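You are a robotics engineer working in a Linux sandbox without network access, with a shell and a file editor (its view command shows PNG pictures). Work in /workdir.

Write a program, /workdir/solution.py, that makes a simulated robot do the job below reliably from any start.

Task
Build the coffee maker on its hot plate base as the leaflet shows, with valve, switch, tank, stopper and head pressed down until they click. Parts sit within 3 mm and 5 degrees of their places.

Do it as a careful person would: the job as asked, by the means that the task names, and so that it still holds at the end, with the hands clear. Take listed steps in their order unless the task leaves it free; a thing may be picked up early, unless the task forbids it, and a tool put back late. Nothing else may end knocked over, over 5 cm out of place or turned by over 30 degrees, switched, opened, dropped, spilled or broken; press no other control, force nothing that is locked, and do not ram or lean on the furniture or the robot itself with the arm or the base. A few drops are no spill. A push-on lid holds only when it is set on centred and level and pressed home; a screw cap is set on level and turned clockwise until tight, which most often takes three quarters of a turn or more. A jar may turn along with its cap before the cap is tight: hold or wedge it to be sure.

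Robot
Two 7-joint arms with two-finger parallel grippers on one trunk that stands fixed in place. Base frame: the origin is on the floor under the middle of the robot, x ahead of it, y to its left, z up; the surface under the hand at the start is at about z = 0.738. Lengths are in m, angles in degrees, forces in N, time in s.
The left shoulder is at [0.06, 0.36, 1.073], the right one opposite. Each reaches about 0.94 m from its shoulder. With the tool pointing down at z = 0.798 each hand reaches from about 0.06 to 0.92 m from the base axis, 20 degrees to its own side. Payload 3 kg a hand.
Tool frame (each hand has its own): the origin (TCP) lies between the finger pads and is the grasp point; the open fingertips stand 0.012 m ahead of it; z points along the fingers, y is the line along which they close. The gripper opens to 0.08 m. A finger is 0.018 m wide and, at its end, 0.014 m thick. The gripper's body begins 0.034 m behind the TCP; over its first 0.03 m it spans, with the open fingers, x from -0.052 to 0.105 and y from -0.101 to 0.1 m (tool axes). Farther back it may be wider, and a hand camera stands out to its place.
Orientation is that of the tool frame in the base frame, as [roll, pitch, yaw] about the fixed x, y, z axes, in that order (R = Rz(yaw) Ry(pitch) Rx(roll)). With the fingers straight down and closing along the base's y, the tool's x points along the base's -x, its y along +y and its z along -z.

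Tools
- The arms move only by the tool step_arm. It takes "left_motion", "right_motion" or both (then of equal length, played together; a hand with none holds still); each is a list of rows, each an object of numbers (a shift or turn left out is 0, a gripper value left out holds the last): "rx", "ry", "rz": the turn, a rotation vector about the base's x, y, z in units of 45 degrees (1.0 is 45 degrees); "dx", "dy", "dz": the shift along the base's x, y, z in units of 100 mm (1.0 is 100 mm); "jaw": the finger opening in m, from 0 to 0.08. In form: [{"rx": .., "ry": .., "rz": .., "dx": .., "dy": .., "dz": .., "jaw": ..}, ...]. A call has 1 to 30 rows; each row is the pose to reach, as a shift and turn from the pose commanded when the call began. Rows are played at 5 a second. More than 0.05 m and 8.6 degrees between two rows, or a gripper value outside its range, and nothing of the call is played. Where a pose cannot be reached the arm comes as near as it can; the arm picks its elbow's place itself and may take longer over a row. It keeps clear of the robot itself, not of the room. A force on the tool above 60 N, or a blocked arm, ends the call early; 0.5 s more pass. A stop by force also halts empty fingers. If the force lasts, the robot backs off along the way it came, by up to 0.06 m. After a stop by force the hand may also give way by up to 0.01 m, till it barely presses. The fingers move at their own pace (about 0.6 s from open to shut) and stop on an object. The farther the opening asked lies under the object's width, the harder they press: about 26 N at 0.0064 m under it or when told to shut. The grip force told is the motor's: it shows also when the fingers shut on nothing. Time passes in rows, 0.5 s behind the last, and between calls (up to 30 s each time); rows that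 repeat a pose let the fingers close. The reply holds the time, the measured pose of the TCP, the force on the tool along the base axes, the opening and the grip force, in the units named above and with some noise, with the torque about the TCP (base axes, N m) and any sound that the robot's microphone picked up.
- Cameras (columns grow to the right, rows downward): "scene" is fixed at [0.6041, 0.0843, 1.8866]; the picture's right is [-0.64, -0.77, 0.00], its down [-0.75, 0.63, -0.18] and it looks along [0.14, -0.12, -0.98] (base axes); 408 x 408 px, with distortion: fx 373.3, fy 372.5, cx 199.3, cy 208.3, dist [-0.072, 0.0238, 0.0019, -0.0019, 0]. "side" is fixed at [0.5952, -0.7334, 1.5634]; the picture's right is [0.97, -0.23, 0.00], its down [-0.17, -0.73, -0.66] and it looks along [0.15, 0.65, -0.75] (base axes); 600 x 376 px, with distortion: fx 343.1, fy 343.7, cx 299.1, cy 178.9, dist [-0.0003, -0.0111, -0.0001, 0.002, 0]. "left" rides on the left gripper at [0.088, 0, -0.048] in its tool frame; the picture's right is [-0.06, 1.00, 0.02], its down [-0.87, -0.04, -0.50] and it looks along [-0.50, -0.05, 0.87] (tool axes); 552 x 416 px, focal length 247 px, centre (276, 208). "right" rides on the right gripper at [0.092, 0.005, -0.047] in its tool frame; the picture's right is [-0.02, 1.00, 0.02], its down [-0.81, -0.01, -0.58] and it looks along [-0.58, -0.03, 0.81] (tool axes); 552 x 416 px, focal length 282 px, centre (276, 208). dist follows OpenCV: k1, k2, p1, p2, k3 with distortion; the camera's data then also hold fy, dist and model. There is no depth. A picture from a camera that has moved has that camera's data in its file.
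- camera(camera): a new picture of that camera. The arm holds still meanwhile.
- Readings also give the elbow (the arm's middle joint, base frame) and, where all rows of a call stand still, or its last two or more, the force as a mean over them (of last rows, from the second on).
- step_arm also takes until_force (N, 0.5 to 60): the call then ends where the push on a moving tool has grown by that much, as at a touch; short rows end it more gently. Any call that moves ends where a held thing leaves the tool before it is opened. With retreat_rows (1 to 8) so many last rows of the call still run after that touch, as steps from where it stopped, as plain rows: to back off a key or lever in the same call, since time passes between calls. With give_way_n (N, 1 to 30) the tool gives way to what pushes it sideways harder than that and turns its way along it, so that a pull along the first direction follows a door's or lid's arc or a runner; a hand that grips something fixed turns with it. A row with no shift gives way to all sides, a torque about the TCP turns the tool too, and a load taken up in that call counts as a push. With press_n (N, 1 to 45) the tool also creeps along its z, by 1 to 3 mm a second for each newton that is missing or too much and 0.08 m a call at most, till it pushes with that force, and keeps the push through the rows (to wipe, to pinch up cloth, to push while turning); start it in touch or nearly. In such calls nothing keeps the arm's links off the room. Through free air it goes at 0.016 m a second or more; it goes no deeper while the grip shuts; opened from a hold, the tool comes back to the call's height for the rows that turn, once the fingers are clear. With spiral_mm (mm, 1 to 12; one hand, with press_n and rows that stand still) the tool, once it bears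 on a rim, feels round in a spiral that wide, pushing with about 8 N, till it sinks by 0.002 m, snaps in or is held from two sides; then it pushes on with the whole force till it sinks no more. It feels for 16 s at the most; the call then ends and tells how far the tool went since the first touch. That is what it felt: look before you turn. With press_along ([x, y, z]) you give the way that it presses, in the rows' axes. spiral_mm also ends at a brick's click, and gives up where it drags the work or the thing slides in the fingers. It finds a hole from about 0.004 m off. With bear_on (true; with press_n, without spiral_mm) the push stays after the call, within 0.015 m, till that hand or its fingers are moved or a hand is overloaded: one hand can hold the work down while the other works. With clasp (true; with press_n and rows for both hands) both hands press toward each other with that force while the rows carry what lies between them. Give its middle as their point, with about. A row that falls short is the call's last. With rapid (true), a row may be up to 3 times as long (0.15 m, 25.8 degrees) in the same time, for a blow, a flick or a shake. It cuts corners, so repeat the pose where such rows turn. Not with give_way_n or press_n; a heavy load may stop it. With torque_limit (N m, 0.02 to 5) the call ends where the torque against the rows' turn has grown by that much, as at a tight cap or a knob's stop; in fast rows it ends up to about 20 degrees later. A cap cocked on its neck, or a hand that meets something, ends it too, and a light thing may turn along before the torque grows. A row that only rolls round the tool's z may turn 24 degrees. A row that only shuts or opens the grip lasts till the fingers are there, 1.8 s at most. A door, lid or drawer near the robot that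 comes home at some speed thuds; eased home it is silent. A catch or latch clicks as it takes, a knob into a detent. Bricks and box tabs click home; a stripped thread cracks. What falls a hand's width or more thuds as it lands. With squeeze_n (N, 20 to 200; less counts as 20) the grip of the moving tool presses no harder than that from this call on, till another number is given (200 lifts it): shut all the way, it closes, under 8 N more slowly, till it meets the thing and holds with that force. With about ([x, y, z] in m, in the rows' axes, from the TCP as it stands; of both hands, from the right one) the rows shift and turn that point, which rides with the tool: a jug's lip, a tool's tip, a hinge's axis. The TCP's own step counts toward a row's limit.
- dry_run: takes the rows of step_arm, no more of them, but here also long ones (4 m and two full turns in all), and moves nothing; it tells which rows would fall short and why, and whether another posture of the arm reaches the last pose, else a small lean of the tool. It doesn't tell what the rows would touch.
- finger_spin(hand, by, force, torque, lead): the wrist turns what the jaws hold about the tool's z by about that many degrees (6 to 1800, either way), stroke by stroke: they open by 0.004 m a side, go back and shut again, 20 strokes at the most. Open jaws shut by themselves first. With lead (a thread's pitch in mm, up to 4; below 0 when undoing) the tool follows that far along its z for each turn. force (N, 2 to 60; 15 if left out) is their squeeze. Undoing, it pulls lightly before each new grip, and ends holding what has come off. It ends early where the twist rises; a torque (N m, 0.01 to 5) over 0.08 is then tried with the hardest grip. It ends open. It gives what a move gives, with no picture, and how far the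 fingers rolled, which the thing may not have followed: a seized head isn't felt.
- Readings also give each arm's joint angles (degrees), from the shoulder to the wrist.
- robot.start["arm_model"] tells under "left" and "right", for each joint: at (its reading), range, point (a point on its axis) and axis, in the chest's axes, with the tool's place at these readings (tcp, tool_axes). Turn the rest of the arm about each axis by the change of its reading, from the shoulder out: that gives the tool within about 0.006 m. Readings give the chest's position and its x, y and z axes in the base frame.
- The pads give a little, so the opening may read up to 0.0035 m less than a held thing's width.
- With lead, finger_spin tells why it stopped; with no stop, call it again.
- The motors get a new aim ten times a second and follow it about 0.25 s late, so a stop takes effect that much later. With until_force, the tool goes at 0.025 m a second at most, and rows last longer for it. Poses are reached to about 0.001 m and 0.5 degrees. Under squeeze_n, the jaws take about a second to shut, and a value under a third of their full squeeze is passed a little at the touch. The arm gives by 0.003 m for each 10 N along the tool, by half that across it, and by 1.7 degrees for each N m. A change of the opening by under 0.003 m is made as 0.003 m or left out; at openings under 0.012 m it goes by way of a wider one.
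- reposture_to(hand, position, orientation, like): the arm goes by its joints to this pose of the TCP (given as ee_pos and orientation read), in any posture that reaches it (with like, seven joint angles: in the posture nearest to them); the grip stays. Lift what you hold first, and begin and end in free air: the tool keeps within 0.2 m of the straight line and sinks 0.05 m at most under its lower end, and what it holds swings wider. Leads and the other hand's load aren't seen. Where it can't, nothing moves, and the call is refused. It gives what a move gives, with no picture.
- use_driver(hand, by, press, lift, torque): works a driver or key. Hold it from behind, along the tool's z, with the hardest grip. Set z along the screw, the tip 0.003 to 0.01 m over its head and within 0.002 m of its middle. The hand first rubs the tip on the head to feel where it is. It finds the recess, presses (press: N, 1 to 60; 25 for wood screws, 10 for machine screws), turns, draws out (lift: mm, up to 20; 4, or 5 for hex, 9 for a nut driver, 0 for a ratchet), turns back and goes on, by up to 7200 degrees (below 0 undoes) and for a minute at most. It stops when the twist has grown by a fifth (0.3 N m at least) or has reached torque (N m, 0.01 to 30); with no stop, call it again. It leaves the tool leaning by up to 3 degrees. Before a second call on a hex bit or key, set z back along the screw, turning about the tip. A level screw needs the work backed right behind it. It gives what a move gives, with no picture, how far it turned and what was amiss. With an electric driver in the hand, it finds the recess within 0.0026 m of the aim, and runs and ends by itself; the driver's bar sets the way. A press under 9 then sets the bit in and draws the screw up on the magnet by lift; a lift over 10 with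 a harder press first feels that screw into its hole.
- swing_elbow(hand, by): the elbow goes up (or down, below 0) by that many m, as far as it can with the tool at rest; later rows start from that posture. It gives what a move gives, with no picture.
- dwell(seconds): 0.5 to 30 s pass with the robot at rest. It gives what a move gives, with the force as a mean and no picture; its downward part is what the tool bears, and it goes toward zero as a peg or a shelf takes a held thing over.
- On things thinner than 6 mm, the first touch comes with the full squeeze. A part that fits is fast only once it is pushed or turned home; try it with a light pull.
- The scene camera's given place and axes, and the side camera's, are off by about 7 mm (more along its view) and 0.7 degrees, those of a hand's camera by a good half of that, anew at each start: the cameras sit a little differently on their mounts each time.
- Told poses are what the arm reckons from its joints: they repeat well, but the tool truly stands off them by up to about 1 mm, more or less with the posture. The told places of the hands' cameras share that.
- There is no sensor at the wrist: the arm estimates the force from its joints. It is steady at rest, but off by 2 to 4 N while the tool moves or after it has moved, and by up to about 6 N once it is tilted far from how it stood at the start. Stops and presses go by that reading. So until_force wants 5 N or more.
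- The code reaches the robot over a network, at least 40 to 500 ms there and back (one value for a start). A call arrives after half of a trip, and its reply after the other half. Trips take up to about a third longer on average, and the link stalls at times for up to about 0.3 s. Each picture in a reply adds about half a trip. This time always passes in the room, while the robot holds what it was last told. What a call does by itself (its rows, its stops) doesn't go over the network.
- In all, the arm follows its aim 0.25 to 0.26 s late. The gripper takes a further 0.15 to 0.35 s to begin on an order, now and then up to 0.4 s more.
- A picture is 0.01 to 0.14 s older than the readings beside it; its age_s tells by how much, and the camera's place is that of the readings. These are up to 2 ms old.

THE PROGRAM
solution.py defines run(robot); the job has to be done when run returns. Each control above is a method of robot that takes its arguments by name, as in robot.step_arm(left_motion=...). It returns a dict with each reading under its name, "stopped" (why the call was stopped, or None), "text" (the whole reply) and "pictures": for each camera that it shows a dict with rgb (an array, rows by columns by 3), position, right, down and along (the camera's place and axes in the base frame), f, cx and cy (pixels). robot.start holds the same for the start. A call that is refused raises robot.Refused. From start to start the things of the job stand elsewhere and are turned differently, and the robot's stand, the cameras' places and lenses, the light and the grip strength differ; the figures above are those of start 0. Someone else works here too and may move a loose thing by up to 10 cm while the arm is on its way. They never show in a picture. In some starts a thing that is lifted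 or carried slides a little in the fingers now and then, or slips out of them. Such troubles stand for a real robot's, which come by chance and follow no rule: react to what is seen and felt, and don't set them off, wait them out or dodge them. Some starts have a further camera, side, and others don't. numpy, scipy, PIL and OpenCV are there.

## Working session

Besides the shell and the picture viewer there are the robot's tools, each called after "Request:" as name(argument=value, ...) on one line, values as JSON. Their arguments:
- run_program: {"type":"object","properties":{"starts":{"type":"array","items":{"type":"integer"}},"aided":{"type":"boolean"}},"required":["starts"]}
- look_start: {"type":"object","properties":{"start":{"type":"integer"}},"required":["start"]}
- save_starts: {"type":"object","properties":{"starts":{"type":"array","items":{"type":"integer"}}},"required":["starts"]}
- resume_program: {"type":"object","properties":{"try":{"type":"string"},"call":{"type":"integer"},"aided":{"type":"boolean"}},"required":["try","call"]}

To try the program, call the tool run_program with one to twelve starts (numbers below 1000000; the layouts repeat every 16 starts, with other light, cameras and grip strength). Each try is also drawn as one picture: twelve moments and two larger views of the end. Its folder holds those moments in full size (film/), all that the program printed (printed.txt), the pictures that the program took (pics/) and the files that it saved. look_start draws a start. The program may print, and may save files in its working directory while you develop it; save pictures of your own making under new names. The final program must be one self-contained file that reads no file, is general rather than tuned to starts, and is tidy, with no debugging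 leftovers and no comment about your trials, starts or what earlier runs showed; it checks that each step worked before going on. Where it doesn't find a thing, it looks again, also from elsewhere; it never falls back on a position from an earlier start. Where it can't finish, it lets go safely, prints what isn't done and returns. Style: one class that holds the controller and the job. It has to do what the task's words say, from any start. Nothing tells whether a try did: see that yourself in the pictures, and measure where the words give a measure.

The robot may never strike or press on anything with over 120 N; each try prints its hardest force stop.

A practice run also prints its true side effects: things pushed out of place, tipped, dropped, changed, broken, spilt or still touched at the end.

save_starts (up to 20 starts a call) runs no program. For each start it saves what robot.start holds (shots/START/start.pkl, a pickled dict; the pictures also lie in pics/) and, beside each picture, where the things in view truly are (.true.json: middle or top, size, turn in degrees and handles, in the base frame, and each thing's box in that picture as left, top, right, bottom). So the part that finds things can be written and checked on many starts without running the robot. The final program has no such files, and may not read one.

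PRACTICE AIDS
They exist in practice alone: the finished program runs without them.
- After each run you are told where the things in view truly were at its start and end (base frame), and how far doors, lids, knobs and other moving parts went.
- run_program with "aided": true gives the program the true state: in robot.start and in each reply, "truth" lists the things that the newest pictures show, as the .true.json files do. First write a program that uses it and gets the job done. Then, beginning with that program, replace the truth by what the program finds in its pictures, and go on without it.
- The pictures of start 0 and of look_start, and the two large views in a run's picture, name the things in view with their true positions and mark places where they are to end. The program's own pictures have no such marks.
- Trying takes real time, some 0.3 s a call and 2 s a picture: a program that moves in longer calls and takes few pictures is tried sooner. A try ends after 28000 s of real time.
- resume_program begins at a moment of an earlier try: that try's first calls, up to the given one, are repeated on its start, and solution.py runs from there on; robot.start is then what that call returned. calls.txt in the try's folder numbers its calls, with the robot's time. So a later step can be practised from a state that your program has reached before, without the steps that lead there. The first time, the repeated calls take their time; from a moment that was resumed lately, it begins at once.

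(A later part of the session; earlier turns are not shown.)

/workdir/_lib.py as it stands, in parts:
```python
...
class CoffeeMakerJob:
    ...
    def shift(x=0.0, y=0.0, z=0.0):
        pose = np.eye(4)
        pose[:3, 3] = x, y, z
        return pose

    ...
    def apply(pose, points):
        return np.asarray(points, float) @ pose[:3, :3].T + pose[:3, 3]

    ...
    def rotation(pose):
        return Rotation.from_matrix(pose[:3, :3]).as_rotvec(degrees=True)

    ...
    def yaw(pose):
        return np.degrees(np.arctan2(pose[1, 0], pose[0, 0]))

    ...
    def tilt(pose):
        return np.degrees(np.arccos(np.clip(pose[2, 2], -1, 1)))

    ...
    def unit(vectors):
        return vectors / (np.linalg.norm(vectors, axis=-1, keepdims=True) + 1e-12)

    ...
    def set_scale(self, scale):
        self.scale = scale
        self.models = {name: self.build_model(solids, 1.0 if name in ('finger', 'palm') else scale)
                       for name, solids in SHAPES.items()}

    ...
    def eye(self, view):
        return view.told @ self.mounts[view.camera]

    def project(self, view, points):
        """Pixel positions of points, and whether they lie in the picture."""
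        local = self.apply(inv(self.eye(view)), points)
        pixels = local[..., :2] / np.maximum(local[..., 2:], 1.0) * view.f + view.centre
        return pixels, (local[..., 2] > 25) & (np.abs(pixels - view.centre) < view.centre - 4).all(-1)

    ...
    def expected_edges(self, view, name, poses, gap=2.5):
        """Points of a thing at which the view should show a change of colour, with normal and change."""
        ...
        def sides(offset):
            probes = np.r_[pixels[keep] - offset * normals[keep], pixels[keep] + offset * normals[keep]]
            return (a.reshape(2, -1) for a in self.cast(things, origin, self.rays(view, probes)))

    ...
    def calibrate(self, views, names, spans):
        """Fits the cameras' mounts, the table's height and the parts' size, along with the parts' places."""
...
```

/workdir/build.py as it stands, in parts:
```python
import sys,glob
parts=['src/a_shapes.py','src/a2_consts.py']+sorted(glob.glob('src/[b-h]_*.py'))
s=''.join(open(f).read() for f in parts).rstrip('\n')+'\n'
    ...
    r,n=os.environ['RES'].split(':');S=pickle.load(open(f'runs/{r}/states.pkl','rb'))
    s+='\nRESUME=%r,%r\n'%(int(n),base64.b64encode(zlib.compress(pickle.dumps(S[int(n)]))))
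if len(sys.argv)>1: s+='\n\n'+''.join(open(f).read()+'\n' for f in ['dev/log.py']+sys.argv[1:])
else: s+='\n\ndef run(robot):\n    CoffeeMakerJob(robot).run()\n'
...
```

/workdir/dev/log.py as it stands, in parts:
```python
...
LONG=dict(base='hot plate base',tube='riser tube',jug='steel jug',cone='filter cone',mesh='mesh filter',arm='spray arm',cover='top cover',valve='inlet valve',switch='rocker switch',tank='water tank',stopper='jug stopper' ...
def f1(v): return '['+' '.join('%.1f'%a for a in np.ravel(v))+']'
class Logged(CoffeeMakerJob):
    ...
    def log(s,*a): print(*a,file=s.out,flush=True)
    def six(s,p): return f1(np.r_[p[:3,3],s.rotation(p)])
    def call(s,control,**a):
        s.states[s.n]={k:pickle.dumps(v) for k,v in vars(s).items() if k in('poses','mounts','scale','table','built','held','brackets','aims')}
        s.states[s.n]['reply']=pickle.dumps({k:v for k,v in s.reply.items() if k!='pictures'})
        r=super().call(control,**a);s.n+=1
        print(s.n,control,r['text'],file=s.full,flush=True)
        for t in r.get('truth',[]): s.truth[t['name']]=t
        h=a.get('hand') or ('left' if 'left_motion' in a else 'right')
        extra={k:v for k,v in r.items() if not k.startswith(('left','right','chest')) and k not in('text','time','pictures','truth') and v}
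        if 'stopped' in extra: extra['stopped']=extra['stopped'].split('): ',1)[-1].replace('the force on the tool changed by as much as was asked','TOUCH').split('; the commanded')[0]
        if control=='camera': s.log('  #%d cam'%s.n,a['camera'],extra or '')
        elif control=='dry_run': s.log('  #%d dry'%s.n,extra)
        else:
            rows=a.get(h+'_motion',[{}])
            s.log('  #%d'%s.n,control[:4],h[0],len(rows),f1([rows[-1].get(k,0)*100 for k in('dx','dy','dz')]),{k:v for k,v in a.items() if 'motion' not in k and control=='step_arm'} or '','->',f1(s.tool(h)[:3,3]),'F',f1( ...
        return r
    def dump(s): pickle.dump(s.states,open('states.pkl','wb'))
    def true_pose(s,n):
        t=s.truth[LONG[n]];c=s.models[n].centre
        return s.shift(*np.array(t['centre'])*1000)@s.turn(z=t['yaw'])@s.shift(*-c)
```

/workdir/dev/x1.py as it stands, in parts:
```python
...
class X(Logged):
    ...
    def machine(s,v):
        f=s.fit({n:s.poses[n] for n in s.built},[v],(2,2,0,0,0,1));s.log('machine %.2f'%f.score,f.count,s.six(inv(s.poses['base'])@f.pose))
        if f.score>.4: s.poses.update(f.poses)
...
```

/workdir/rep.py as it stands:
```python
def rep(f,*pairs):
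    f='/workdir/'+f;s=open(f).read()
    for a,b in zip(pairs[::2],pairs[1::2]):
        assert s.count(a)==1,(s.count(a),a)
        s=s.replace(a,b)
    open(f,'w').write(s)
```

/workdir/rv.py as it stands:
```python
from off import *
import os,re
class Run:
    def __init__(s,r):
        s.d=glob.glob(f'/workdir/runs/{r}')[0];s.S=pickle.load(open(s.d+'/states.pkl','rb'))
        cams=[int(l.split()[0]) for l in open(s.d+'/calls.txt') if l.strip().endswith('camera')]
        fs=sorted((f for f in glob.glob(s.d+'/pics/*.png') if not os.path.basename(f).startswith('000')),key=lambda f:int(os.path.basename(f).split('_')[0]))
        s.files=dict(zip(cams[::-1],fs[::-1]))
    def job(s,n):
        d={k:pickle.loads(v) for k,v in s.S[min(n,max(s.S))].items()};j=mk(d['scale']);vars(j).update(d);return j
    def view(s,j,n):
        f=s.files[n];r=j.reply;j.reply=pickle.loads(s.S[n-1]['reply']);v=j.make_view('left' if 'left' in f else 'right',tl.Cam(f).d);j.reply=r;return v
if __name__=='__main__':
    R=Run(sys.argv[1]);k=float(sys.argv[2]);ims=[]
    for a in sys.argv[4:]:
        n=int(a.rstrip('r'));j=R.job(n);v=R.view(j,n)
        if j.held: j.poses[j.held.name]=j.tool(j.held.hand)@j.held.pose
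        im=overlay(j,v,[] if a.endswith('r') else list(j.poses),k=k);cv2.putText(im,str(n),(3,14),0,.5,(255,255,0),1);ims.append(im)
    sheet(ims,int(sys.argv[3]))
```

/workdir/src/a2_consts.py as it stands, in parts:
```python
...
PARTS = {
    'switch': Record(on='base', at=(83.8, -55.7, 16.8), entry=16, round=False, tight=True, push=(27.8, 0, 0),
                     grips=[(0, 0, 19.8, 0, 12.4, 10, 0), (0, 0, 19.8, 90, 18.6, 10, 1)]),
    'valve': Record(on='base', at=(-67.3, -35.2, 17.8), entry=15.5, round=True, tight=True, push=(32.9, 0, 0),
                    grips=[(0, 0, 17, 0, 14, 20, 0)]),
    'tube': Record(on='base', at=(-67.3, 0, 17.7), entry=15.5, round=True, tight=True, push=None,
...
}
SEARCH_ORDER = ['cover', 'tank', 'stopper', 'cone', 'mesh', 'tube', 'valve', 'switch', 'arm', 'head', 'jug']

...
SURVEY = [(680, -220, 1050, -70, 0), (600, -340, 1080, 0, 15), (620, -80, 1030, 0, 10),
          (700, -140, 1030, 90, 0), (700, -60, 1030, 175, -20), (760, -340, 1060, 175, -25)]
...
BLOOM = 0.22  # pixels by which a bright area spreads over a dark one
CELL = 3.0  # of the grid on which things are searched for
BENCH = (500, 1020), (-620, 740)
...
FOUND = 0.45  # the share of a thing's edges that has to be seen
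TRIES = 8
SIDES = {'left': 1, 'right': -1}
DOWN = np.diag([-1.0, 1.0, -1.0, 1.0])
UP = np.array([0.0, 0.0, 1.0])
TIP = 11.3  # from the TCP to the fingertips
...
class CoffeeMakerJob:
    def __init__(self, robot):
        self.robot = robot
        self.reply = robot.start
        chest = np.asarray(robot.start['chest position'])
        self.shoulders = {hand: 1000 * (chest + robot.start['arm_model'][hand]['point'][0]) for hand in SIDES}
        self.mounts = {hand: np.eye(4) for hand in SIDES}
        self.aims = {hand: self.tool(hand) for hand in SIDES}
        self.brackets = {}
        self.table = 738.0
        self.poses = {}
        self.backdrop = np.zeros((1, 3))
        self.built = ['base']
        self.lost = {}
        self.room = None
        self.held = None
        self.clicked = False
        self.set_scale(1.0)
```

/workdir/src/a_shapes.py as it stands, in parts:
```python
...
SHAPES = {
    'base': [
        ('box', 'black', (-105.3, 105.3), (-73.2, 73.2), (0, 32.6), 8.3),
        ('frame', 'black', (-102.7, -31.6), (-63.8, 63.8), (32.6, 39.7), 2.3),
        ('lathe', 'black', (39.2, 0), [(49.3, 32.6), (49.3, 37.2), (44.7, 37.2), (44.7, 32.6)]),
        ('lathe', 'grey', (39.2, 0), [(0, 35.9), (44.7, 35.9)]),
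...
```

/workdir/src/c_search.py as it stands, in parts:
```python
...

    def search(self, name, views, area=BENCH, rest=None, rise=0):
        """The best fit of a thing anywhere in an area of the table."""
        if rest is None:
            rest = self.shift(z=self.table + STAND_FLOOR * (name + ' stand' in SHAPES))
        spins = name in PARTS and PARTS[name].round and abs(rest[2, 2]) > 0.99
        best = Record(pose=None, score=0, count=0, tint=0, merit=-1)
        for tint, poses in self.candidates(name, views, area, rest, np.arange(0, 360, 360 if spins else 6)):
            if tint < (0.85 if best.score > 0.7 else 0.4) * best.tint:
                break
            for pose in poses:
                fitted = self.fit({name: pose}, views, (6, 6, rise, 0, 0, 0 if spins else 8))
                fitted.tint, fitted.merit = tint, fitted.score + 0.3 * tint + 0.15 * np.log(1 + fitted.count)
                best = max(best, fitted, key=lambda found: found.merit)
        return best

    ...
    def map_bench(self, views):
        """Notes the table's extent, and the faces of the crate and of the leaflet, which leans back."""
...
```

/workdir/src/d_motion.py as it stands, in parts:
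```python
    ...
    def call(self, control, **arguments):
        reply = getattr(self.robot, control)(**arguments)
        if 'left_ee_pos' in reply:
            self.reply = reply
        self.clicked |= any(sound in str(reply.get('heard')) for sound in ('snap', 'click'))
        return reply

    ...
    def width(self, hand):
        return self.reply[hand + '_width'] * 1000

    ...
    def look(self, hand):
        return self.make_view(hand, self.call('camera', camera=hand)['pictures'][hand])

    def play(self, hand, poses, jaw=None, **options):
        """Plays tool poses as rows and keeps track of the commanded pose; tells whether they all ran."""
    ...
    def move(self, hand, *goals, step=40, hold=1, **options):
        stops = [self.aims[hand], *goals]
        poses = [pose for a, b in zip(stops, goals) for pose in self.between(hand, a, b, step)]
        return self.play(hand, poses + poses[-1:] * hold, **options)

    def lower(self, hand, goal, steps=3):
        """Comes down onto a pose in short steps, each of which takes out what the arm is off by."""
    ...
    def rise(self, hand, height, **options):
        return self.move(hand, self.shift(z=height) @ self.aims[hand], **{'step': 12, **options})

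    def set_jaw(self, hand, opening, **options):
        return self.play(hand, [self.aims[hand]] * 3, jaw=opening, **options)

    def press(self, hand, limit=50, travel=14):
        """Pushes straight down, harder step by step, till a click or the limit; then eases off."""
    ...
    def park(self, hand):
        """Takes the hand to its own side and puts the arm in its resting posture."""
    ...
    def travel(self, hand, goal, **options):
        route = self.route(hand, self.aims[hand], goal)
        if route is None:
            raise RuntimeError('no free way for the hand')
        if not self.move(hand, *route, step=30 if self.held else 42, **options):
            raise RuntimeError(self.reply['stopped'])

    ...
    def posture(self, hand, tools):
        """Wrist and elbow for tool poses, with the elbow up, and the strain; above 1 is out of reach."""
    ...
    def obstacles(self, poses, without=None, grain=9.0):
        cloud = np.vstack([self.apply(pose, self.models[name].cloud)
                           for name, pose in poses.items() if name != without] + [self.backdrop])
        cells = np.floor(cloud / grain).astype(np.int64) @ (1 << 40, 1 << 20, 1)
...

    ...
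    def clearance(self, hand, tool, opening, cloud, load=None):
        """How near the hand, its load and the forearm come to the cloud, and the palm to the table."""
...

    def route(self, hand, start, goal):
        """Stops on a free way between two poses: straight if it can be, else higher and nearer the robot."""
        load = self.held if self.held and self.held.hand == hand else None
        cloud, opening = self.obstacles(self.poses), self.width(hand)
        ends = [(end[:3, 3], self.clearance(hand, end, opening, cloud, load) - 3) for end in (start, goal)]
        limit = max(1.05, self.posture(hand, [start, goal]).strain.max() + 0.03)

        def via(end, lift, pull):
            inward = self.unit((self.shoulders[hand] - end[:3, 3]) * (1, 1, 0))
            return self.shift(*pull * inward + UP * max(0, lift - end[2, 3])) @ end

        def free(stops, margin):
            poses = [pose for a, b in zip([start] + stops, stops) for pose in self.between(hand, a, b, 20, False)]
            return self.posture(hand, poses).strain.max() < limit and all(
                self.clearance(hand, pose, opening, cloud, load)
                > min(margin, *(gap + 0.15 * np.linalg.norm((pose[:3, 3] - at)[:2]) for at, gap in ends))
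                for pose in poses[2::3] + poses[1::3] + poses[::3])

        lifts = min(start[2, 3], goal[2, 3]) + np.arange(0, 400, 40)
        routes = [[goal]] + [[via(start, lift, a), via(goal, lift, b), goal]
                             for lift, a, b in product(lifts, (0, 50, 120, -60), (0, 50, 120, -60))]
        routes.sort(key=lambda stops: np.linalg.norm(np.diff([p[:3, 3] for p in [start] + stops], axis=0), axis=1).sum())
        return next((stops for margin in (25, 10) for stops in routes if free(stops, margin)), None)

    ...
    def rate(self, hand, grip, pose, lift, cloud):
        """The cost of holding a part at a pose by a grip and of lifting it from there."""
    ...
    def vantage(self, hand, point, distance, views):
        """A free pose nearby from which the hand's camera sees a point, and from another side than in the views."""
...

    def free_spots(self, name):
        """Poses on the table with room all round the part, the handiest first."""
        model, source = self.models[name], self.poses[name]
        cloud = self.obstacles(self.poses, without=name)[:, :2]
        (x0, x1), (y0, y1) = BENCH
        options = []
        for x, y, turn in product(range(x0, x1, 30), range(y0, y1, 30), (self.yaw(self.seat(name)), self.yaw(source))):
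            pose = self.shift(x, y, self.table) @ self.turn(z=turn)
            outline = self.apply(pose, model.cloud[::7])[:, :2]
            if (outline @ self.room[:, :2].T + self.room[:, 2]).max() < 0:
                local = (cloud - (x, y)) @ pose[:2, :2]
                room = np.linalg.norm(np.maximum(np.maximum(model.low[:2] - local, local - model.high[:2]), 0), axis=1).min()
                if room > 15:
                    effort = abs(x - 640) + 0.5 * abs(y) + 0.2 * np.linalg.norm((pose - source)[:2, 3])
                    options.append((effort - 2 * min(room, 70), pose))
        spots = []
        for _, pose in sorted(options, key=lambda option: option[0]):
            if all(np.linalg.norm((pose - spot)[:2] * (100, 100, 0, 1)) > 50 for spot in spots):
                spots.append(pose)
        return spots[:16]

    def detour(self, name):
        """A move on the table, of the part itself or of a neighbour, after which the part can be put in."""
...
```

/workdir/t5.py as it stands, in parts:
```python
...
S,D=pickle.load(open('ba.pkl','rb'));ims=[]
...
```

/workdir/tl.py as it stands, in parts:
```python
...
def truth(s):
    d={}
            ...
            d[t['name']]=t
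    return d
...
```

View /workdir/pics/m.png

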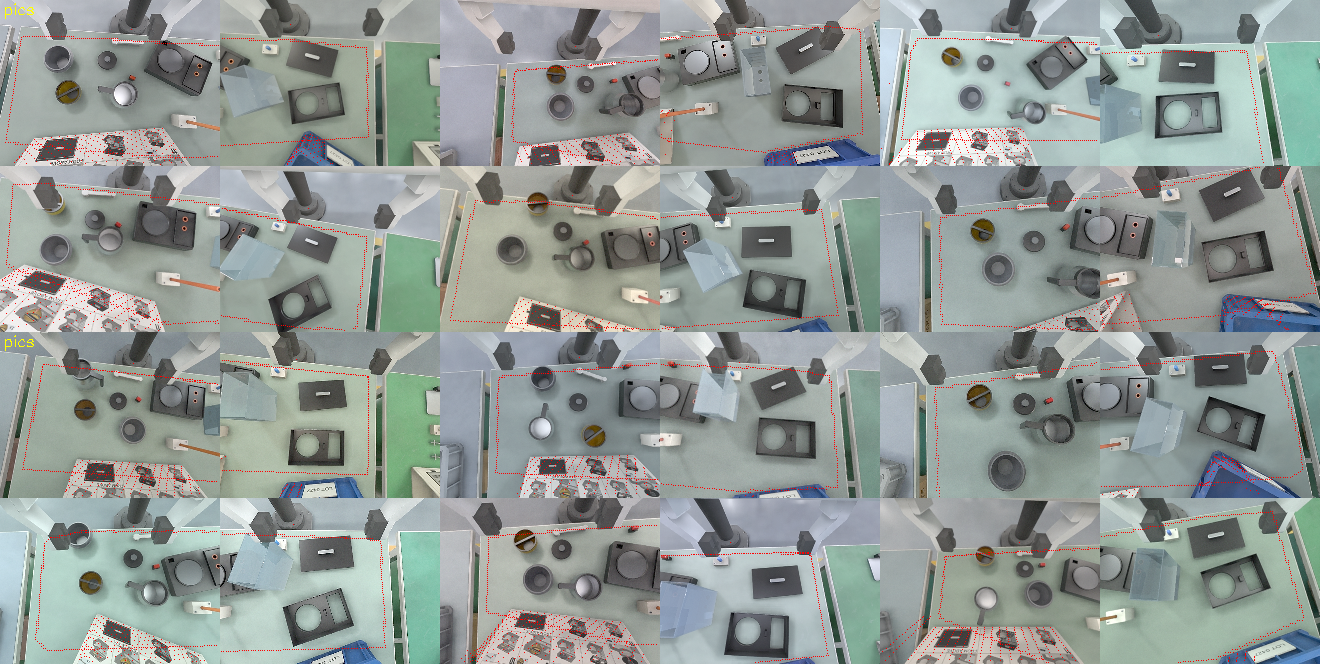

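```bash
cd /workdir
cat > src/e_job.py <<'E'

    # ------------------------------------------------------------------ keeping track of things

    def look_over_bench(self, forward=0):
        views = []
        for hand in SIDES:
            self.park(hand)
        for hand, side in SIDES.items():
            for x, y, z, twist, lean in SURVEY:
                place = self.shift(x + forward, 60 - side * y, z + 40 * ('tube' in self.built))
                self.travel(hand, place @ self.turn(y=lean) @ self.turn(z=-side * twist) @ DOWN, jaw=80)
                views.append(self.look(hand))
            self.park(hand)
        return views

    def survey(self):
        """Finds all parts, and learns from them how the cameras sit, the table's height and the parts' size."""
        missing = []
        for forward in (0, -45, 30):
            views = self.look_over_bench(forward)
            self.poses, self.mounts, missing = {}, {hand: np.eye(4) for hand in SIDES}, ['base']
            self.set_scale(1.0)
            self.calibrate(views, [], (24, 24, 12, 6, 3))
            self.poses['base'] = self.search('base', views, rise=8).pose
            self.table = self.poses['base'][2, 3]
            if self.calibrate(views, ['base'], (12, 12, 8, 8, 5, 3, 3)) < 0.7:
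                self.poses, self.table = {}, TABLE_HEIGHT
                continue
            for name in SEARCH_ORDER:
                found = self.search(name, views)
                if found.score > FOUND:
                    self.poses[name] = found.pose
                    if name + ' stand' in SHAPES:
                        self.poses[name + ' stand'] = self.search(name + ' stand', views, found.pose[:2, 3:] + (-9, 9)).pose
            missing = [name for name in PARTS if name not in self.poses]
            if not missing:
                self.calibrate(views, ['base'] + [name for name in PARTS if name != 'tube'], (4, 3, 2, 2))
                self.sight_tube(views)
                return self.map_bench(views)
        raise RuntimeError('cannot find the ' + ', '.join(missing))

    def inspect(self, hand, point, distance, count=2):
        """Pictures of a point from several sides."""
        self.make_way_for(hand)
        views = []
        for _ in range(count):
            self.travel(hand, self.vantage(hand, point, distance, views), jaw=80)
            views.append(self.look(hand))
        return views

    def sight_tube(self, views):
        """The tube leans a little in its hole."""
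        found = self.fit({'tube': self.poses['tube']}, views, (0.3, 0.3, 0.3, 1, 1, 0), spans=(9, 4, 2.5))
        if found.score > FOUND:
            self.poses['tube'] = found.pose

    def check_loose(self, views, without=None):
        """Notes the loose parts that should be plain to see in the views, but are not."""
        for name in PARTS:
            if name in self.poses and name not in self.built and name != without:
                model, pose = self.models[name], self.poses[name]
                near = [view for view in views if self.project(view, self.apply(pose, model.cloud[::5]))[1].mean() > 0.7
                        and np.linalg.norm((self.eye(view) - pose)[:2, 3]) < 260]
                found = self.fit({name: pose}, near, (2, 2, 0, 0, 0, 2), spans=(4, 2.5))
                if found.count > 25 and found.score < 0.3:
                    self.lost[name] = pose

    def sight_part(self, name, views):
        """Refines the place of a part that is about to be taken."""
        found = self.fit({name: self.poses[name]}, views, (2, 2, 0, 0, 0, 0 if PARTS[name].round else 3))
        if found.score < FOUND:
            self.lost[name] = self.poses[name]
            raise RuntimeError(f'the {name} is not where it was')
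        self.poses[name] = found.pose

    def sight_machine(self, views, carrier='base'):
        """Refines the place of all that is built, and then of the part that is to carry the next one."""
        found = self.fit({name: self.poses[name] for name in self.built}, views, (1.5, 1.5, 0, 0, 0, 1))
        if found.score < 0.35:
            if found.count < 60:
                return found
            self.lost['base'] = self.poses['base']
            raise RuntimeError('the base is not where it was')
        self.poses.update(found.poses)
        if 'tube' in self.built:
            self.sight_tube(views)
        if carrier != 'base':
            own = self.fit({carrier: self.poses[carrier]}, views, (1, 1, 0, 0, 0, 0.5))
            if own.score > FOUND and own.count > 40:
                self.poses[carrier] = own.pose
        return found

    def find_again(self, name):
        """Looks for a thing near where it was last known, and then all over the bench."""
        last = self.lost[name]
        hand = 'left' if last[1, 3] > 0 else 'right'
        point = np.r_[last[:2, 3], self.table + 30]
        for reach in (140, 260, None):
            views = self.inspect(hand, point, 150 + reach, 3) if reach else self.look_over_bench()
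            area = np.add(point[:2, None], (-reach, reach)) if reach else BENCH
            found = self.search_anyhow(name, views, area)
            if found.score > FOUND:
                self.poses.update(found.poses)
                del self.lost[name]
                return
        raise RuntimeError(f'cannot find the {name}')

    def search_anyhow(self, name, views, area):
        """Searches for the machine as far as it is built, or for a part: in its seat or on the table."""
        known = self.poses
        group = self.built if name == 'base' else [name]
        self.poses = {other: pose for other, pose in known.items() if other not in group}
        if name == 'base':
            top = 'head' if 'head' in self.built else 'base'
            riders = {other: inv(known[top]) @ known[other] for other in group}
            found = self.search(top, views, area, self.shift(z=known[top][2, 3]), riders=riders)
        else:
            found = self.search(name, views, area)
            if found.score < FOUND and PARTS[name].on in self.built:
                found = self.fit({name: self.seat(name)}, views, (3, 3, 4, 3, 3, 3))
        self.poses = known
        return found

    # ------------------------------------------------------------------ handling a part

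    def make_way_for(self, hand):
        self.park('left' if hand == 'right' else 'right')

    def carried(self):
        return self.tool(self.held.hand) @ self.held.pose

    def pick(self, name, plan, spot=None):
        """Takes a part and lifts it; it is then bound for its seat, or for a spot on the table."""
        hand, grip = plan.hand, plan.pick
        self.make_way_for(hand)
        self.travel(hand, self.shift(z=60) @ self.poses[name] @ grip.pose, jaw=grip.opening)
        view = self.look(hand)
        self.sight_part(name, [view])
        self.check_loose([view], without=name)
        if self.lost:
            raise RuntimeError('something nearby was moved')
        self.move(hand, self.shift(z=28) @ self.poses[name] @ grip.pose, step=12)
        self.sight_part(name, [self.look(hand)])
        goal = self.poses[name] @ grip.pose
        self.move(hand, self.shift(z=24) @ goal)
        if not self.lower(hand, goal, 2) and (self.tool(hand) - goal)[2, 3] > 2.5:
            self.lost[name] = self.poses[name]
            raise RuntimeError('the fingers met something')
        off = inv(goal) @ self.tool(hand)
        self.set_jaw(hand, 0)
        if abs(self.width(hand) - grip.width) > min(2.5, 0.7 * grip.width):
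            self.set_jaw(hand, grip.opening)
            self.lost[name] = self.poses[name]
            raise RuntimeError('the grasp missed')
        # The jaws centre the part between them; across that line it stays as it lay.
        pose = inv(plan.place.pose @ self.shift(off[0, 3], 0, off[2, 3]) @ self.turn(y=self.rotation(off)[1]))
        self.held = Record(hand=hand, name=name, pose=pose, opening=grip.opening, width=self.width(hand), spot=spot)
        del self.poses[name]
        self.rise(hand, 60)
        self.check_grip(self.look(hand))

    def check_grip(self, view=None):
        """Makes sure that the part is still held, and sees whether it has slid in the fingers."""
        held = self.held
        if self.width(held.hand) < max(held.width - 4, 0.4 * held.width):
            self.lost[held.name], self.held = self.carried(), None
            raise RuntimeError(f'the {held.name} slipped out')
        if view:
            guess = {held.name: view.tool @ held.pose}
            still = self.fit(guess, [view], (0.3, 0.2, 0.3, 0.2, 0.4, 0.2), frame=view.tool, spans=(3, 2.5))
            slid = self.fit(guess, [view], (2, 0.3, 4, 1, 5, 1), frame=view.tool, spans=(20, 12, 7, 4, 2.5))
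            if slid.score > max(still.score + 0.15, FOUND):
                held.pose = inv(view.tool) @ slid.pose

    def let_go(self):
        held, pose = self.held, self.carried()
        self.rise(held.hand, np.clip((self.tool(held.hand) - self.aims[held.hand])[2, 3], 0, 15))
        self.set_jaw(held.hand, held.opening)
        self.poses[held.name], self.held = pose, None
        self.rise(held.hand, 50)

    def set_down(self):
        held = self.held
        self.travel(held.hand, self.shift(z=50) @ held.spot @ inv(held.pose))
        self.check_grip(self.look(held.hand))
        self.move(held.hand, self.shift(z=20) @ held.spot @ inv(held.pose), step=10)
        self.descend(held.spot)
        self.let_go()
        self.poses[held.name] = held.spot

    def descend(self, target):
        """Goes down till the part bears on something; gives how high over the target that is."""
        height = np.inf
        for _ in range(4):
            before, height = height, (self.carried() - target)[2, 3]
            if height < 2 or height > before - 1:
                break
            self.rise(self.held.hand, -height - 8, step=2 if height < 30 else 5, until_force=6)
            self.check_grip()
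        return (self.carried() - target)[2, 3]

    def mouth(self, name):
        """The pose at which a part starts to go in; the tank and the spray arm have to meet the tube's top."""
        seat = self.seat(name)
        top = self.apply(inv(seat) @ self.poses['tube'], UP * self.models['tube'].high[2]) if name in ON_TUBE else None
        if name == 'tank':
            seat = seat @ self.shift(*top[:2])
        elif name == 'arm':
            swing = -np.degrees(0.75 * top[1] / SOCKET_TO_SADDLE)
            seat = seat @ self.shift(*top[:2]) @ self.turn(z=swing) @ self.shift(x=-ON_TUBE[name] * self.scale)
        return self.shift(z=PARTS[name].entry * self.scale) @ seat

    def bring(self):
        """Carries the part over its seat and lines it up there by sight."""
        hand, name = self.held.hand, self.held.name
        self.travel(hand, self.shift(z=30) @ self.mouth(name) @ inv(self.held.pose))
        view = self.look(hand)
        self.check_grip(view)
        if name in ('tank', 'cover'):
            self.travel(hand, self.side_look(view))
            self.sight_machine([self.look(hand)], PARTS[name].on)
            self.travel(hand, self.shift(z=30) @ self.mouth(name) @ inv(self.held.pose))
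            self.check_grip(self.look(hand))
        else:
            self.sight_machine([view], PARTS[name].on)
            self.move(hand, self.shift(z=12) @ self.mouth(name) @ inv(self.held.pose), step=8)
            view = self.look(hand)
            self.check_grip(view)
            self.sight_machine([view], PARTS[name].on)

    def thread(self):
        """Dabs the part down at points around the tube's top till it slips over it."""
        hand, name = self.held.hand, self.held.name
        mouth, pitch = self.mouth(name), 2.2 if name == 'tank' else 1.0
        dabs = sorted(((a + b / 2, 0.866 * b) for a, b in product(range(-3, 4), repeat=2)), key=np.linalg.norm)
        for dab in dabs[:19]:
            aim = self.shift(*pitch * np.array(dab)) @ mouth @ inv(self.held.pose)
            self.move(hand, self.shift(z=7) @ aim, step=8)
            self.lower(hand, self.shift(z=3) @ aim, 2)
            if self.descend(self.shift(z=-3) @ mouth) < -1:
                across = (self.seat(name) - self.carried())[:2, 3]
                swing = self.turn(z=self.yaw(self.seat(name) @ inv(mouth)))
                here = self.shift(*self.carried()[:3, 3])
                return self.move(hand, self.shift(*across) @ here @ swing @ inv(here) @ self.aims[hand], step=2)
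            self.rise(hand, 9)
        raise RuntimeError('it does not go over the tube')

    def insert(self):
        """Lowers the part into its seat, feels for the hole if need be, and presses it till it clicks."""
        hand, name = self.held.hand, self.held.name
        part, seat = PARTS[name], self.seat(name)
        self.clicked = False
        if name in ON_TUBE:
            self.thread()
        else:
            self.lower(hand, self.shift(z=3) @ self.mouth(name) @ inv(self.held.pose))
        height = self.descend(seat)
        if part.tight and height > 4.5 and not self.clicked:
            self.play(hand, [self.aims[hand]] * 3, press_n=12, spiral_mm=3, press_along=[0, 0, -1])
            self.aims[hand] = self.tool(hand)
            height = self.descend(seat)
        if part.push and height < 4.5:
            self.press(hand)
        self.check_grip()
        if not self.clicked and (name == 'head' or height > max(4.5, part.entry - 6)):
            raise RuntimeError('it did not go in')

    def push_home(self, name):
        """Presses on a part that sits in its seat with the fingertips."""
        height, turn, opening = PARTS[name].push
        cloud = self.obstacles(self.poses, without=name, grain=3.0)
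        pushes = [(hand, Record(pose=self.turn(z=a) @ self.shift(z=height * self.scale + TIP + 3) @ self.turn(y=lean) @ DOWN,
                                opening=opening, cost=abs(lean) / 3))
                  for hand, a, lean in product(SIDES, range(turn, 360, 180 if opening else 30), (0, -10, 10))]
        costs = [push.cost + self.rate(hand, push, self.poses[name], 40, cloud) for hand, push in pushes]
        if min(costs) == np.inf:
            raise RuntimeError('there is no way to press on it')
        hand, push = pushes[np.argmin(costs)]
        self.make_way_for(hand)
        self.travel(hand, self.shift(z=40) @ self.poses[name] @ push.pose, jaw=opening)
        self.sight_part(name, [self.look(hand)])
        self.lower(hand, self.poses[name] @ push.pose)
        self.rise(hand, -16, step=2, until_force=6)
        self.press(hand)
        self.rise(hand, 50)

    def review(self, hand, name):
        """Looks at a part that was put in, and at the machine."""
        point = self.apply(self.poses[name], self.models[name].high * UP)
        views = self.inspect(hand, point, 170 + self.models[name].radius / 2)
        before = self.poses['base']
        self.sight_machine(views, PARTS[name].on)
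        guesses = [self.seat(name), self.poses[name]]
        found = max((self.fit({name: guess}, views, (1.5, 1.5, 1.5, 1, 1, 0 if PARTS[name].round else 2), spans=(9, 4, 2.5))
                     for guess in guesses), key=lambda fitted: fitted.score)
        if found.score > FOUND:
            self.poses[name] = found.pose
        elif not self.clicked:
            self.lost[name] = self.poses[name]
            raise RuntimeError(f'the {name} is not to be seen in its seat')

    def in_seat(self, name, height=2.5):
        off = inv(self.seat(name)) @ self.poses[name]
        turn = self.tilt(off) if PARTS[name].round else np.linalg.norm(self.rotation(off))
        return np.linalg.norm(off[:2, 3]) < 2.3 and abs(off[2, 3]) < height and turn < 4

    # ------------------------------------------------------------------ the job

    def advance(self, name):
        """Does the next thing that a part needs; tells whether it is then in place."""
        for other in list(self.lost):
            self.find_again(other)
        if not self.held and PARTS[name].push and name != 'head' and self.in_seat(name, 6):
            self.push_home(name)
            return self.clicked
        if not self.held:
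            plan = self.plan(name, self.seat(name), self.poses)
            self.pick(*((name, plan) if plan.cost < np.inf else self.detour(name)))
        if self.held.spot is not None:
            self.set_down()
            return False
        hand = self.held.hand
        self.bring()
        self.insert()
        self.let_go()
        self.review(hand, name)
        return self.clicked if PARTS[name].push else self.in_seat(name)

    def back_off(self):
        """Lifts a hand that is down among the things."""
        cloud = self.obstacles(self.poses)
        for hand in SIDES:
            load = self.held if self.held and self.held.hand == hand else None
            for _ in range(6):
                if self.clearance(hand, self.tool(hand), self.width(hand), cloud, load) > 15:
                    break
                self.rise(hand, 40)

    def install(self, name):
        self.clicked = False
        for _ in range(TRIES):
            try:
                if self.held:
                    self.check_grip()
                self.back_off()
                if self.advance(name):
                    if name not in ('tube', 'jug'):
                        self.poses[name] = self.seat(name)
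                    return self.built.append(name)
            except (RuntimeError, self.robot.Refused) as trouble:
                print(f'{name}: {trouble}')
        raise RuntimeError(f'the {name} could not be put in')

    def run(self):
        try:
            self.survey()
            for name in PARTS:
                self.install(name)
        except (RuntimeError, self.robot.Refused) as trouble:
            print('Stopped:', trouble)
        for hand in SIDES:
            self.park(hand)
        left = [name for name in PARTS if name not in self.built]
        print('Not done: ' + ', '.join(left) if left else 'The coffee maker is built.')
E
python3 - <<'E'
from rep import rep
rep('src/a2_consts.py',"self.table = 738.0","self.table = TABLE_HEIGHT","CELL = 3.0","TABLE_HEIGHT = 738.0  # roughly, till it is measured\nCELL = 3.0","SEARCH_ORDER =","ON_TUBE = {'tank': 0, 'arm': -56}  # where along its x a part goes over the tube\nSOCKET_TO_SADDLE = 44\nSEARCH_ORDER =")
rep('src/c_search.py',"rest=None, rise=0):","rest=None, rise=0, riders=None):","                fitted = self.fit({name: pose}, views,","                guess = {name: pose, **{other: pose @ place for other, place in (riders or {}).items()}}\n                fitted = self.fit(guess, views,",
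'"""The best fit of a thing anywhere in an area of the table."""','"""The best fit of a thing, with those that ride on it, anywhere in an area of the table."""')
rep('src/d_motion.py','''    def free_spots(''','''    def side_look(self, view):
        """A free pose near that of a view, from which the camera sees the machine past the part in the hand."""
        hand, cloud, options = view.camera, self.obstacles(self.poses), [(0, view.tool)]
        back = self.unit(view.tool[:3, 0] * (1, 1, 0))
        for x, y, z in product((0, 70, 140), (-190, -140, -90, 90, 140, 190), (0, 50)):
            step = self.shift(*x * back + y * view.tool[:3, 1] + z * UP)
            tool = step @ view.tool
            if self.posture(hand, tool).strain[0] < 0.9 and self.clearance(hand, tool, view.opening, cloud, self.held) > 20:
                imagined = Record(**{**vars(view), 'told': step @ view.told,
                                     'hands': [(name, step @ pose) for name, pose in view.hands]})
                options.append((sum(len(self.expected_edges(imagined, name, self.poses, 6).points) ** 0.7
                                    for name in ('base', 'tube', 'head') if name in self.built), tool))
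        return max(options, key=lambda option: option[0])[1]

    def free_spots(''',
"route = self.route(hand, self.aims[hand], goal)","route = self.route(hand, self.aims[hand], goal, max(self.width(hand), options.get('jaw', 0)))","def route(self, hand, start, goal):","def route(self, hand, start, goal, opening):","cloud, opening = self.obstacles(self.poses), self.width(hand)","cloud = self.obstacles(self.poses)")
rep('dev/log.py',"'brackets','aims')","'brackets','aims','lost','room','clicked')","        r=super().call(control","        s.states['backdrop']=s.backdrop\n        r=super().call(control")
rep('build.py',"pickle.dumps(S[int(n)])","pickle.dumps({**S[int(n)],'backdrop':pickle.dumps(S['backdrop'].astype('f4').round())})")
rep('rv.py',"max(s.S))","max(k for k in s.S if k!='backdrop'))")
E
cat > dev/x3.py <<'E'
import sys
_print=print
class X(Logged):
    def note(s,*a): s.log('>',s.n,*a)
    def fit(s,g,views,slack,*a,**k):
        f=super().fit(g,views,slack,*a,**k);who=sys._getframe(1).f_code.co_name;n=next(iter(g))
        if who!='search' and (who!='check_loose' or f.count>25 and f.score<.5):
            fr=k.get('frame',g[n]);s.log('   ',who,n,'%.2f'%f.score,f.count,s.six(inv(fr)@f.pose@inv(g[n])@fr))
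        return f
    def search(s,n,*a,**k):
        f=super().search(n,*a,**k);s.log('    search',n,'%.2f'%f.score,f.count,s.six(f.pose));return f
    def survey(s):
        if s.resumed: return
        super().survey()
        if s.truth: s.note('survey scale %.3f/%.3f table %.1f/%.0f'%(s.scale,s.truth[LONG['base']]['size'][0]/.211,s.table,s.truth[LONG['base']]['foot_top_z'][0]*1000))
    def where(s,tag):
        if s.held: s.log('   ',tag,s.six(inv(s.seat(s.held.name))@s.carried()),'true',s.rel(s.held.name))
    def rel(s,n):
        if LONG[n] not in s.truth: return ''
        b=s.true_pose('base');t=s.truth[LONG[n]];k=s.poses;s.poses={'base':b}
        for m in PARTS: s.poses[m]=s.seat(m)
        p=s.poses[n];s.poses=k
        return f1(np.r_[s.apply(inv(p),np.array(t['centre'])*1000)-s.models[n].centre,t['tilt'],0 if PARTS[n].round else (t['yaw']-s.yaw(b)+180)%360-180])
    def pick(s,n,p,spot=None):
        s.note('pick',n,p.hand,'%.0f'%p.cost,s.six(p.pick.pose@DOWN),'' if spot is None else 'to '+s.six(spot));super().pick(n,p,spot)
    def descend(s,t):
        s.where('over');h=super().descend(t);s.where('down');return h
    def review(s,h,n):
        super().review(h,n);s.note('review',n,s.six(inv(s.seat(n))@s.poses[n]),'true',s.rel(n),s.clicked)
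    def advance(s,n):
        try: return super().advance(n)
        except Exception as e: s.note('TROUBLE',n,str(e)[:200]);raise
    def install(s,n):
        if n not in s.built: super().install(n)
def run(robot):
    s=X(robot)
    try: s.run()
    except Exception: traceback.print_exc(file=s.out);print('CRASH')
    if s.truth:
        s.call('camera',camera='scene');s.note('END',*[n+s.rel(n) for n in s.built[1:]],'cpu %.0f'%(time.process_time()-s.t0))
    s.dump();s.out.flush()
E
python3 build.py dev/x3.py
```

```text
1445 lines
```

Request:
run_program(starts=[10], aided=true)

```text
start 10: the program ran to its end; ended at 763 s after 334 calls; force stops 0; side effects: none; picture: runs/013_start10/film.png
truly, at the start (base frame, m): hot plate base middle [0.651, 0.054, 0.755], turned -90.0 degrees; riser tube middle [0.857, 0.046, 0.839], turned -89.0 degrees; steel jug middle [0.776, -0.159, 0.782], turned -79.0 degrees; filter cone middle [0.761, -0.333, 0.764], turned -75.0 degrees; mesh filter middle [0.619, -0.365, 0.762], turned -122.0 degrees; spray arm middle [0.578, -0.161, 0.743], turned -96.0 degrees; top cover middle [0.638, 0.444, 0.748], turned -92.0 degrees; inlet valve middle [0.599, 0.231, 0.755], turned -89.0 degrees; rocker switch middle [0.625, -0.11, 0.749], turned -105.0 degrees; water tank middle [0.746, 0.216, 0.813], turned -84.0 degrees; jug stopper middle [0.672, -0.2, 0.747], turned -72.0 degrees; brew head middle [0.806, 0.463, 0.759], turned -90.0 degrees; leaflet middle [0.96, -0.297, 0.865], turned -88.0 degrees
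truly, at the end (base frame, m): hot plate base middle [0.65, 0.062, 0.755], turned -88.0 degrees; riser tube middle [0.647, 0.13, 0.854], turned -148.0 degrees; steel jug middle [0.651, 0.004, 0.818], turned -88.0 degrees; filter cone middle [0.652, 0.023, 0.914], turned -44.0 degrees; mesh filter middle [0.651, 0.023, 0.916], turned 92.0 degrees; spray arm middle [0.578, -0.161, 0.743], turned -96.0 degrees; top cover middle [0.638, 0.444, 0.748], turned -92.0 degrees; rocker switch middle [0.597, -0.024, 0.767], turned -88.0 degrees; water tank middle [0.647, 0.129, 0.847], turned -88.0 degrees; jug stopper middle [0.651, 0.024, 0.868], turned 20.0 degrees; brew head middle [0.65, 0.064, 0.94], turned -88.0 degrees
arm: no free way for the hand
arm: no free way for the hand
arm: no free way for the hand
arm: no free way for the hand
arm: no free way for the hand
arm: no free way for the hand
arm: no free way for the hand
arm: no free way for the hand
Stopped: the arm could not be put in
Not done: arm, cover
```

```bash
cd /workdir; grep -v "^  #" runs/013_start10/log.txt | grep -v "check_grip\|sight_part\|sight_tube" | sed 's/-0\.0/0/g; s/ 0\.0/ 0/g; s/^    //; s/sight_machine/M/' | cut -c1-330 | head -130
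```

```text
search base 0.85 1971 [651.1 54.0 735.7 0 0 -89.6]
search cover 0.95 735 [637.6 443.8 735.8 0 0 -91.5]
search tank 0.95 1098 [746.0 216.1 735.8 0 0 -84.2]
search stopper 0.90 578 [672.0 -199.2 735.8 0 0 0]
search cone 0.89 261 [760.7 -332.6 735.8 0 0 0]
search mesh 0.86 799 [618.1 -364.4 735.8 0 0 56.8]
search tube 0.77 540 [857.4 45.9 738.6 0 0 0]
search tube stand 0.84 670 [857.2 45.8 735.8 0 0 90.6]
search valve 0.76 464 [599.0 231.4 738.6 0 0 0]
search valve stand 0.70 656 [598.9 231.3 735.8 0 0 -88.4]
search switch 0.96 732 [624.5 -109.6 735.8 0 0 -105.9]
search arm 0.72 477 [577.5 -160.6 735.8 0 0 -95.9]
search head 0.96 798 [805.3 462.8 735.8 0 0 -89.5]
search jug 0.89 936 [771.9 -138.9 735.8 0 0 -79.3]
> 32 survey scale 0.999/1.000 table 735.7/735
> 32 pick switch left 9 [0 -0.5 32.5 7.9 -7.9 89.8] 
M base 0.73 338 [0.3 0.4 0 0 0 0]
M base 0.74 323 [0.2 -0.7 0 0 0 -0.3]
over [0.2 -0.1 19.0 0 0 -0.1] true [0.3 -1.3 19.2 0 0]
down [0.1 0.1 1.2 0 -0.1 -0.2] true [-0.7 -0.3 1.2 0 0]
M base 0.89 631 [-1.2 0.1 0 0 0 -0.5]
<genexpr> switch 0.99 154 [0.3 0.1 1.4 -0.1 -0.1 -0.1]
<genexpr> switch 0.99 150 [-1.6 -0.9 0.2 0.1 -0.4 -0.3]
> 60 review switch [0.3 0.1 1.4 -0.1 -0.1 -0.1] true [1.2 1.1 1.2 0 0] True
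> 60 pick valve left 10 [0.0 0 29.0 0 5.0 0] 
M base 0.97 266 [-0.3 0.7 0 0 0 -0.1]
M base 0.90 227 [0.3 -0.4 0 0 0 -0.2]
over [0.3 0.1 18.5 0 0 -0.1] true [1.0 0 19.6 3.0 0]
down [-0.2 0.8 9.8 0 0 -0.1] true [1.0 0 10.6 3.0 0]
over [-3.6 -0.8 8.8 -0.2 -0.8 -0.8] true [0 1.0 9.6 3.0 0]
down [-3.6 -0.7 8.8 -0.2 -0.8 -0.9] true [0 1.0 9.6 3.0 0]
M base 0.92 754 [-2.9 -1.6 0 0 0 0.5]
<genexpr> valve 0.78 132 [-0.9 1.8 7.1 -0.9 -0.1 0]
<genexpr> valve 1.00 142 [0 -0.6 1.1 -0.2 -0.1 0]
> 88 review valve [-1.0 0.9 10.0 -0.4 -0.9 -1.3] true [0 1.0 9.6 3.0 0] False
> 88 pick valve right 8 [0.0 0 28.3 0 0 90.0] 
M base 0.48 387 [-5.9 0.8 0 0 0 1.4]
M base 0.95 297 [-2.3 -0.3 0 0 0 -0.2]
over [0.1 -0.5 17.7 -0.1 0.3 -0.1] true [-0.2 1.4 17.6 4.0 0]
down [-0.1 -0.6 11.9 -0.1 0.3 -0.1] true [-0.2 1.4 10.6 4.0 0]
over [4.4 -2.0 7.2 0.2 0.3 -0.3] true [0.1 0.5 6.6 4.0 0]
down [4.4 -2.0 7.2 0.3 0.3 -0.3] true [0.1 0.5 6.6 3.0 0]
M base 0.96 670 [3.4 -0.3 0 0 0 1.4]
<genexpr> valve 1.00 119 [0 1.1 5.5 -0.5 0 0]
<genexpr> valve 1.00 118 [-0.2 1.0 -0.9 -0.3 0 0]
> 118 review valve [0 1.1 5.5 -0.5 0 0] true [0.1 0.5 6.6 3.0 0] False
> 131 pick tube left 4 [0.0 0 179.2 -3.9 -29.8 -14.7] 
M base 0.97 204 [0.4 0.1 0 0 0 -0.4]
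M base 0.97 262 [-0.1 -0.1 0 0 0 0.1]
over [0.5 0.5 18.6 0.3 0 -0.2] true [0.2 0.3 18.7 0 0]
down [0.8 0.5 0.1 0.1 -0.1 -0.2] true [0.2 0.3 0.7 0 0]
M base 0.94 454 [0.6 -0.5 0 0 0 0]
<genexpr> tube 0.96 135 [-1.2 -0.5 0.3 0 0 0]
<genexpr> tube 0.95 135 [-1.3 -1.3 0.2 0 0.1 0]
> 158 review tube [-1.2 -0.5 0.3 0 0 0] true [0.2 -0.7 0.7 0 0] False
> 158 pick tank left 3 [0.0 38.0 143.9 -3.9 3.9 89.9] 
M base 0.97 77 [-1.1 -0.3 0 0 0 0.6]
over [-0.8 -0.7 189.0 -0.2 -0.1 0] true [-0.9 -2.5 189.9 0 0]
down [-0.8 -0.3 174.4 -0.2 -0.1 0] true [-0.9 -2.5 174.9 0 0]
over [-0.8 -0.3 174.5 -0.2 -0.1 0] true [-0.9 -2.5 174.9 0 0]
down [-0.3 0.6 2.0 -0.2 0 0] true [0.2 -0.5 1.9 0 0]
M base 0.99 477 [1.0 0.7 0 0 0 -0.3]
<genexpr> tank 0.96 271 [-0.9 -0.4 -0.1 0 0.1 0.4]
<genexpr> tank 0.95 270 [0.5 -0.2 -0.8 0 0 0.2]
> 191 review tank [-0.9 -0.4 -0.1 0 0.1 0.4] true [0.2 -0.5 0.9 0 0] True
> 191 pick jug right 2 [52.0 0 82.3 0 0 180.0] 
M base 0.98 233 [-1.6 -0.2 0 0 0 -0.3]
M base 0.94 230 [0.1 -0.2 0 0 0 0.1]
over [0.2 0.7 6.7 0.1 -0.1 -0.1] true [-0.2 -0.1 7.5 0 0]
down [0.2 1.1 0 0.2 0 -0.1] true [-0.2 -0.1 0.5 0 0]
M base 0.96 693 [0.8 0.2 0 0 0 0.2]
<genexpr> jug 0.82 394 [-0.7 0 0 0 0 -0.3]
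<genexpr> jug 0.82 388 [-0.2 -0.5 -0.1 0 0.1 -0.1]
> 218 review jug [-0.8 0.4 -0.1 0.2 0.1 -0.3] true [-0.2 -0.1 0.5 0 0] False
> 218 pick stopper right 4 [0.0 0 23.6 0.7 5.0 -15.0] 
M base 0.87 438 [-0.4 0.1 0 0 0 -0.1]
M jug 0.80 185 [0.2 0.3 0 0 0 0]
M base 0.86 519 [0.0 -0.4 0 0 0 0]
M jug 0.76 264 [0 0.1 0 0 0 0.1]
over [0 0.6 9.6 0.2 -0.1 -0.1] true [-1.3 -0.3 9.9 0 0]
down [-0.4 0.6 1.0 0.1 -0.1 -0.1] true [-1.3 -0.3 0.9 0 0]
M base 0.93 994 [0.3 0.1 0 0 0 0.1]
M jug 0.89 253 [-0.3 -0.6 0 0 0 0.1]
<genexpr> stopper 0.92 229 [-0.1 -0.1 -0.4 -0.2 0.3 0]
<genexpr> stopper 0.92 230 [0.4 -1.0 -0.2 -0.3 0.2 0]
> 248 review stopper [-0.1 -0.1 -0.4 -0.2 0.3 0] true [-1.3 -0.3 -0.1 0 0] True
> 248 pick head left 3 [-23.3 0 24.5 3.9 -3.9 89.9] 
M base 0.85 489 [0.2 0.3 0 0 0 0.2]
M tank 0.98 194 [-0.3 0 0 0 0 0]
M base 0.83 487 [0.3 0.1 0 0 0 0]
M tank 0.98 190 [0 0 0 0 0 0.1]
over [0.1 0.1 11.3 0.3 -0.2 0.1] true [-0.1 0.2 11.9 1.0 0]
down [-0.6 -0.2 1.5 -0.2 -0.1 0] true [-0.1 0.2 1.9 0 0]
M base 0.93 648 [-0.1 -0.4 0 0 0 -0.1]
M tank 0.89 157 [0 -0.1 0 0 0 0.1]
<genexpr> head 0.91 647 [-0.4 0.7 -0.4 0 -0.2 0]
<genexpr> head 0.91 647 [0.4 0.1 -0.8 0.1 -0.2 0]
> 278 review head [-0.4 0.7 -0.4 0 -0.3 0] true [-1.1 0.3 0.9 0 0] True
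> 278 pick cone right 3 [0.0 43.5 57.6 0 0 0] 
M base 0.94 955 [-0.5 0.1 0 0 0 0.1]
M head 0.96 543 [-0.1 0.5 0 0 0 0]
M base 0.93 833 [0.3 0.1 0 0 0 0]
M head 0.95 424 [-0.1 0 0 0 0 0]
over [0.2 0.4 44.7 0 0.2 -0.2] true [-0.5 0.6 45.1 0 0]
down [0.5 0.3 1.0 0 0.1 -0.2] true [0.5 0.6 1.1 0 0]
M base 0.92 1423 [-0.1 -0.2 0 0 0 0]
M head 0.93 837 [-0.1 0 0 0 0 0]
<genexpr> cone 0.94 203 [0.7 -0.6 1.1 -1.2 0.4 0]
<genexpr> cone 0.94 202 [0.0 -1.0 0.1 -1.2 0.3 0]
> 305 review cone [0.7 -0.6 1.2 -1.2 0.4 -0.2] true [0.5 0.6 1.1 0 0] False
> 305 pick mesh right 10 [0.0 0 49.7 -15.7 0 179.3] 
M base 0.93 269 [-0.5 -0.4 0 0 0 0]
M cone 0.95 56 [0.2 -0.1 0 0 0 0]
M base 0.93 345 [0.3 0 0 0 0 0]
M cone 1.00 71 [0.1 0 0 0 0 0]
over [0.4 0.1 56.0 -0.2 -0.2 -0.2] true [-0.6 -0.4 57.0 1.0 -180.0]
down [0.2 -0.4 1.7 -0.2 -0.2 -0.2] true [-0.6 -0.4 2.0 1.0 -180.0]
M base 0.88 1374 [0 0.3 0 0 0 -0.1]
M cone 0.90 231 [-0.3 0.6 0 0 0 0]
<genexpr> mesh 0.82 487 [0 -1.8 1.9 0.1 0.2 -0.3]
<genexpr> mesh 0.82 489 [-0.4 -0.7 0.4 0.2 0.3 -0.4]
> 331 review mesh [0.2 -2.0 2.1 0 0.1 -0.5] true [-0.6 -0.4 2.0 0 -180.0] False
> 331 pick arm left 6 [-32.0 0 13.5 0 5.0 0] 
> 333 TROUBLE arm no free way for the hand
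> 333 pick arm left 6 [-32.0 0 13.5 0 5.0 0] 
> 333 TROUBLE arm no free way for the hand
> 333 pick arm left 6 [-32.0 0 13.5 0 5.0 0] 
> 333 TROUBLE arm no free way for the hand
> 333 pick arm left 6 [-32.0 0 13.5 0 5.0 0] 
> 333 TROUBLE arm no free way for the hand
```

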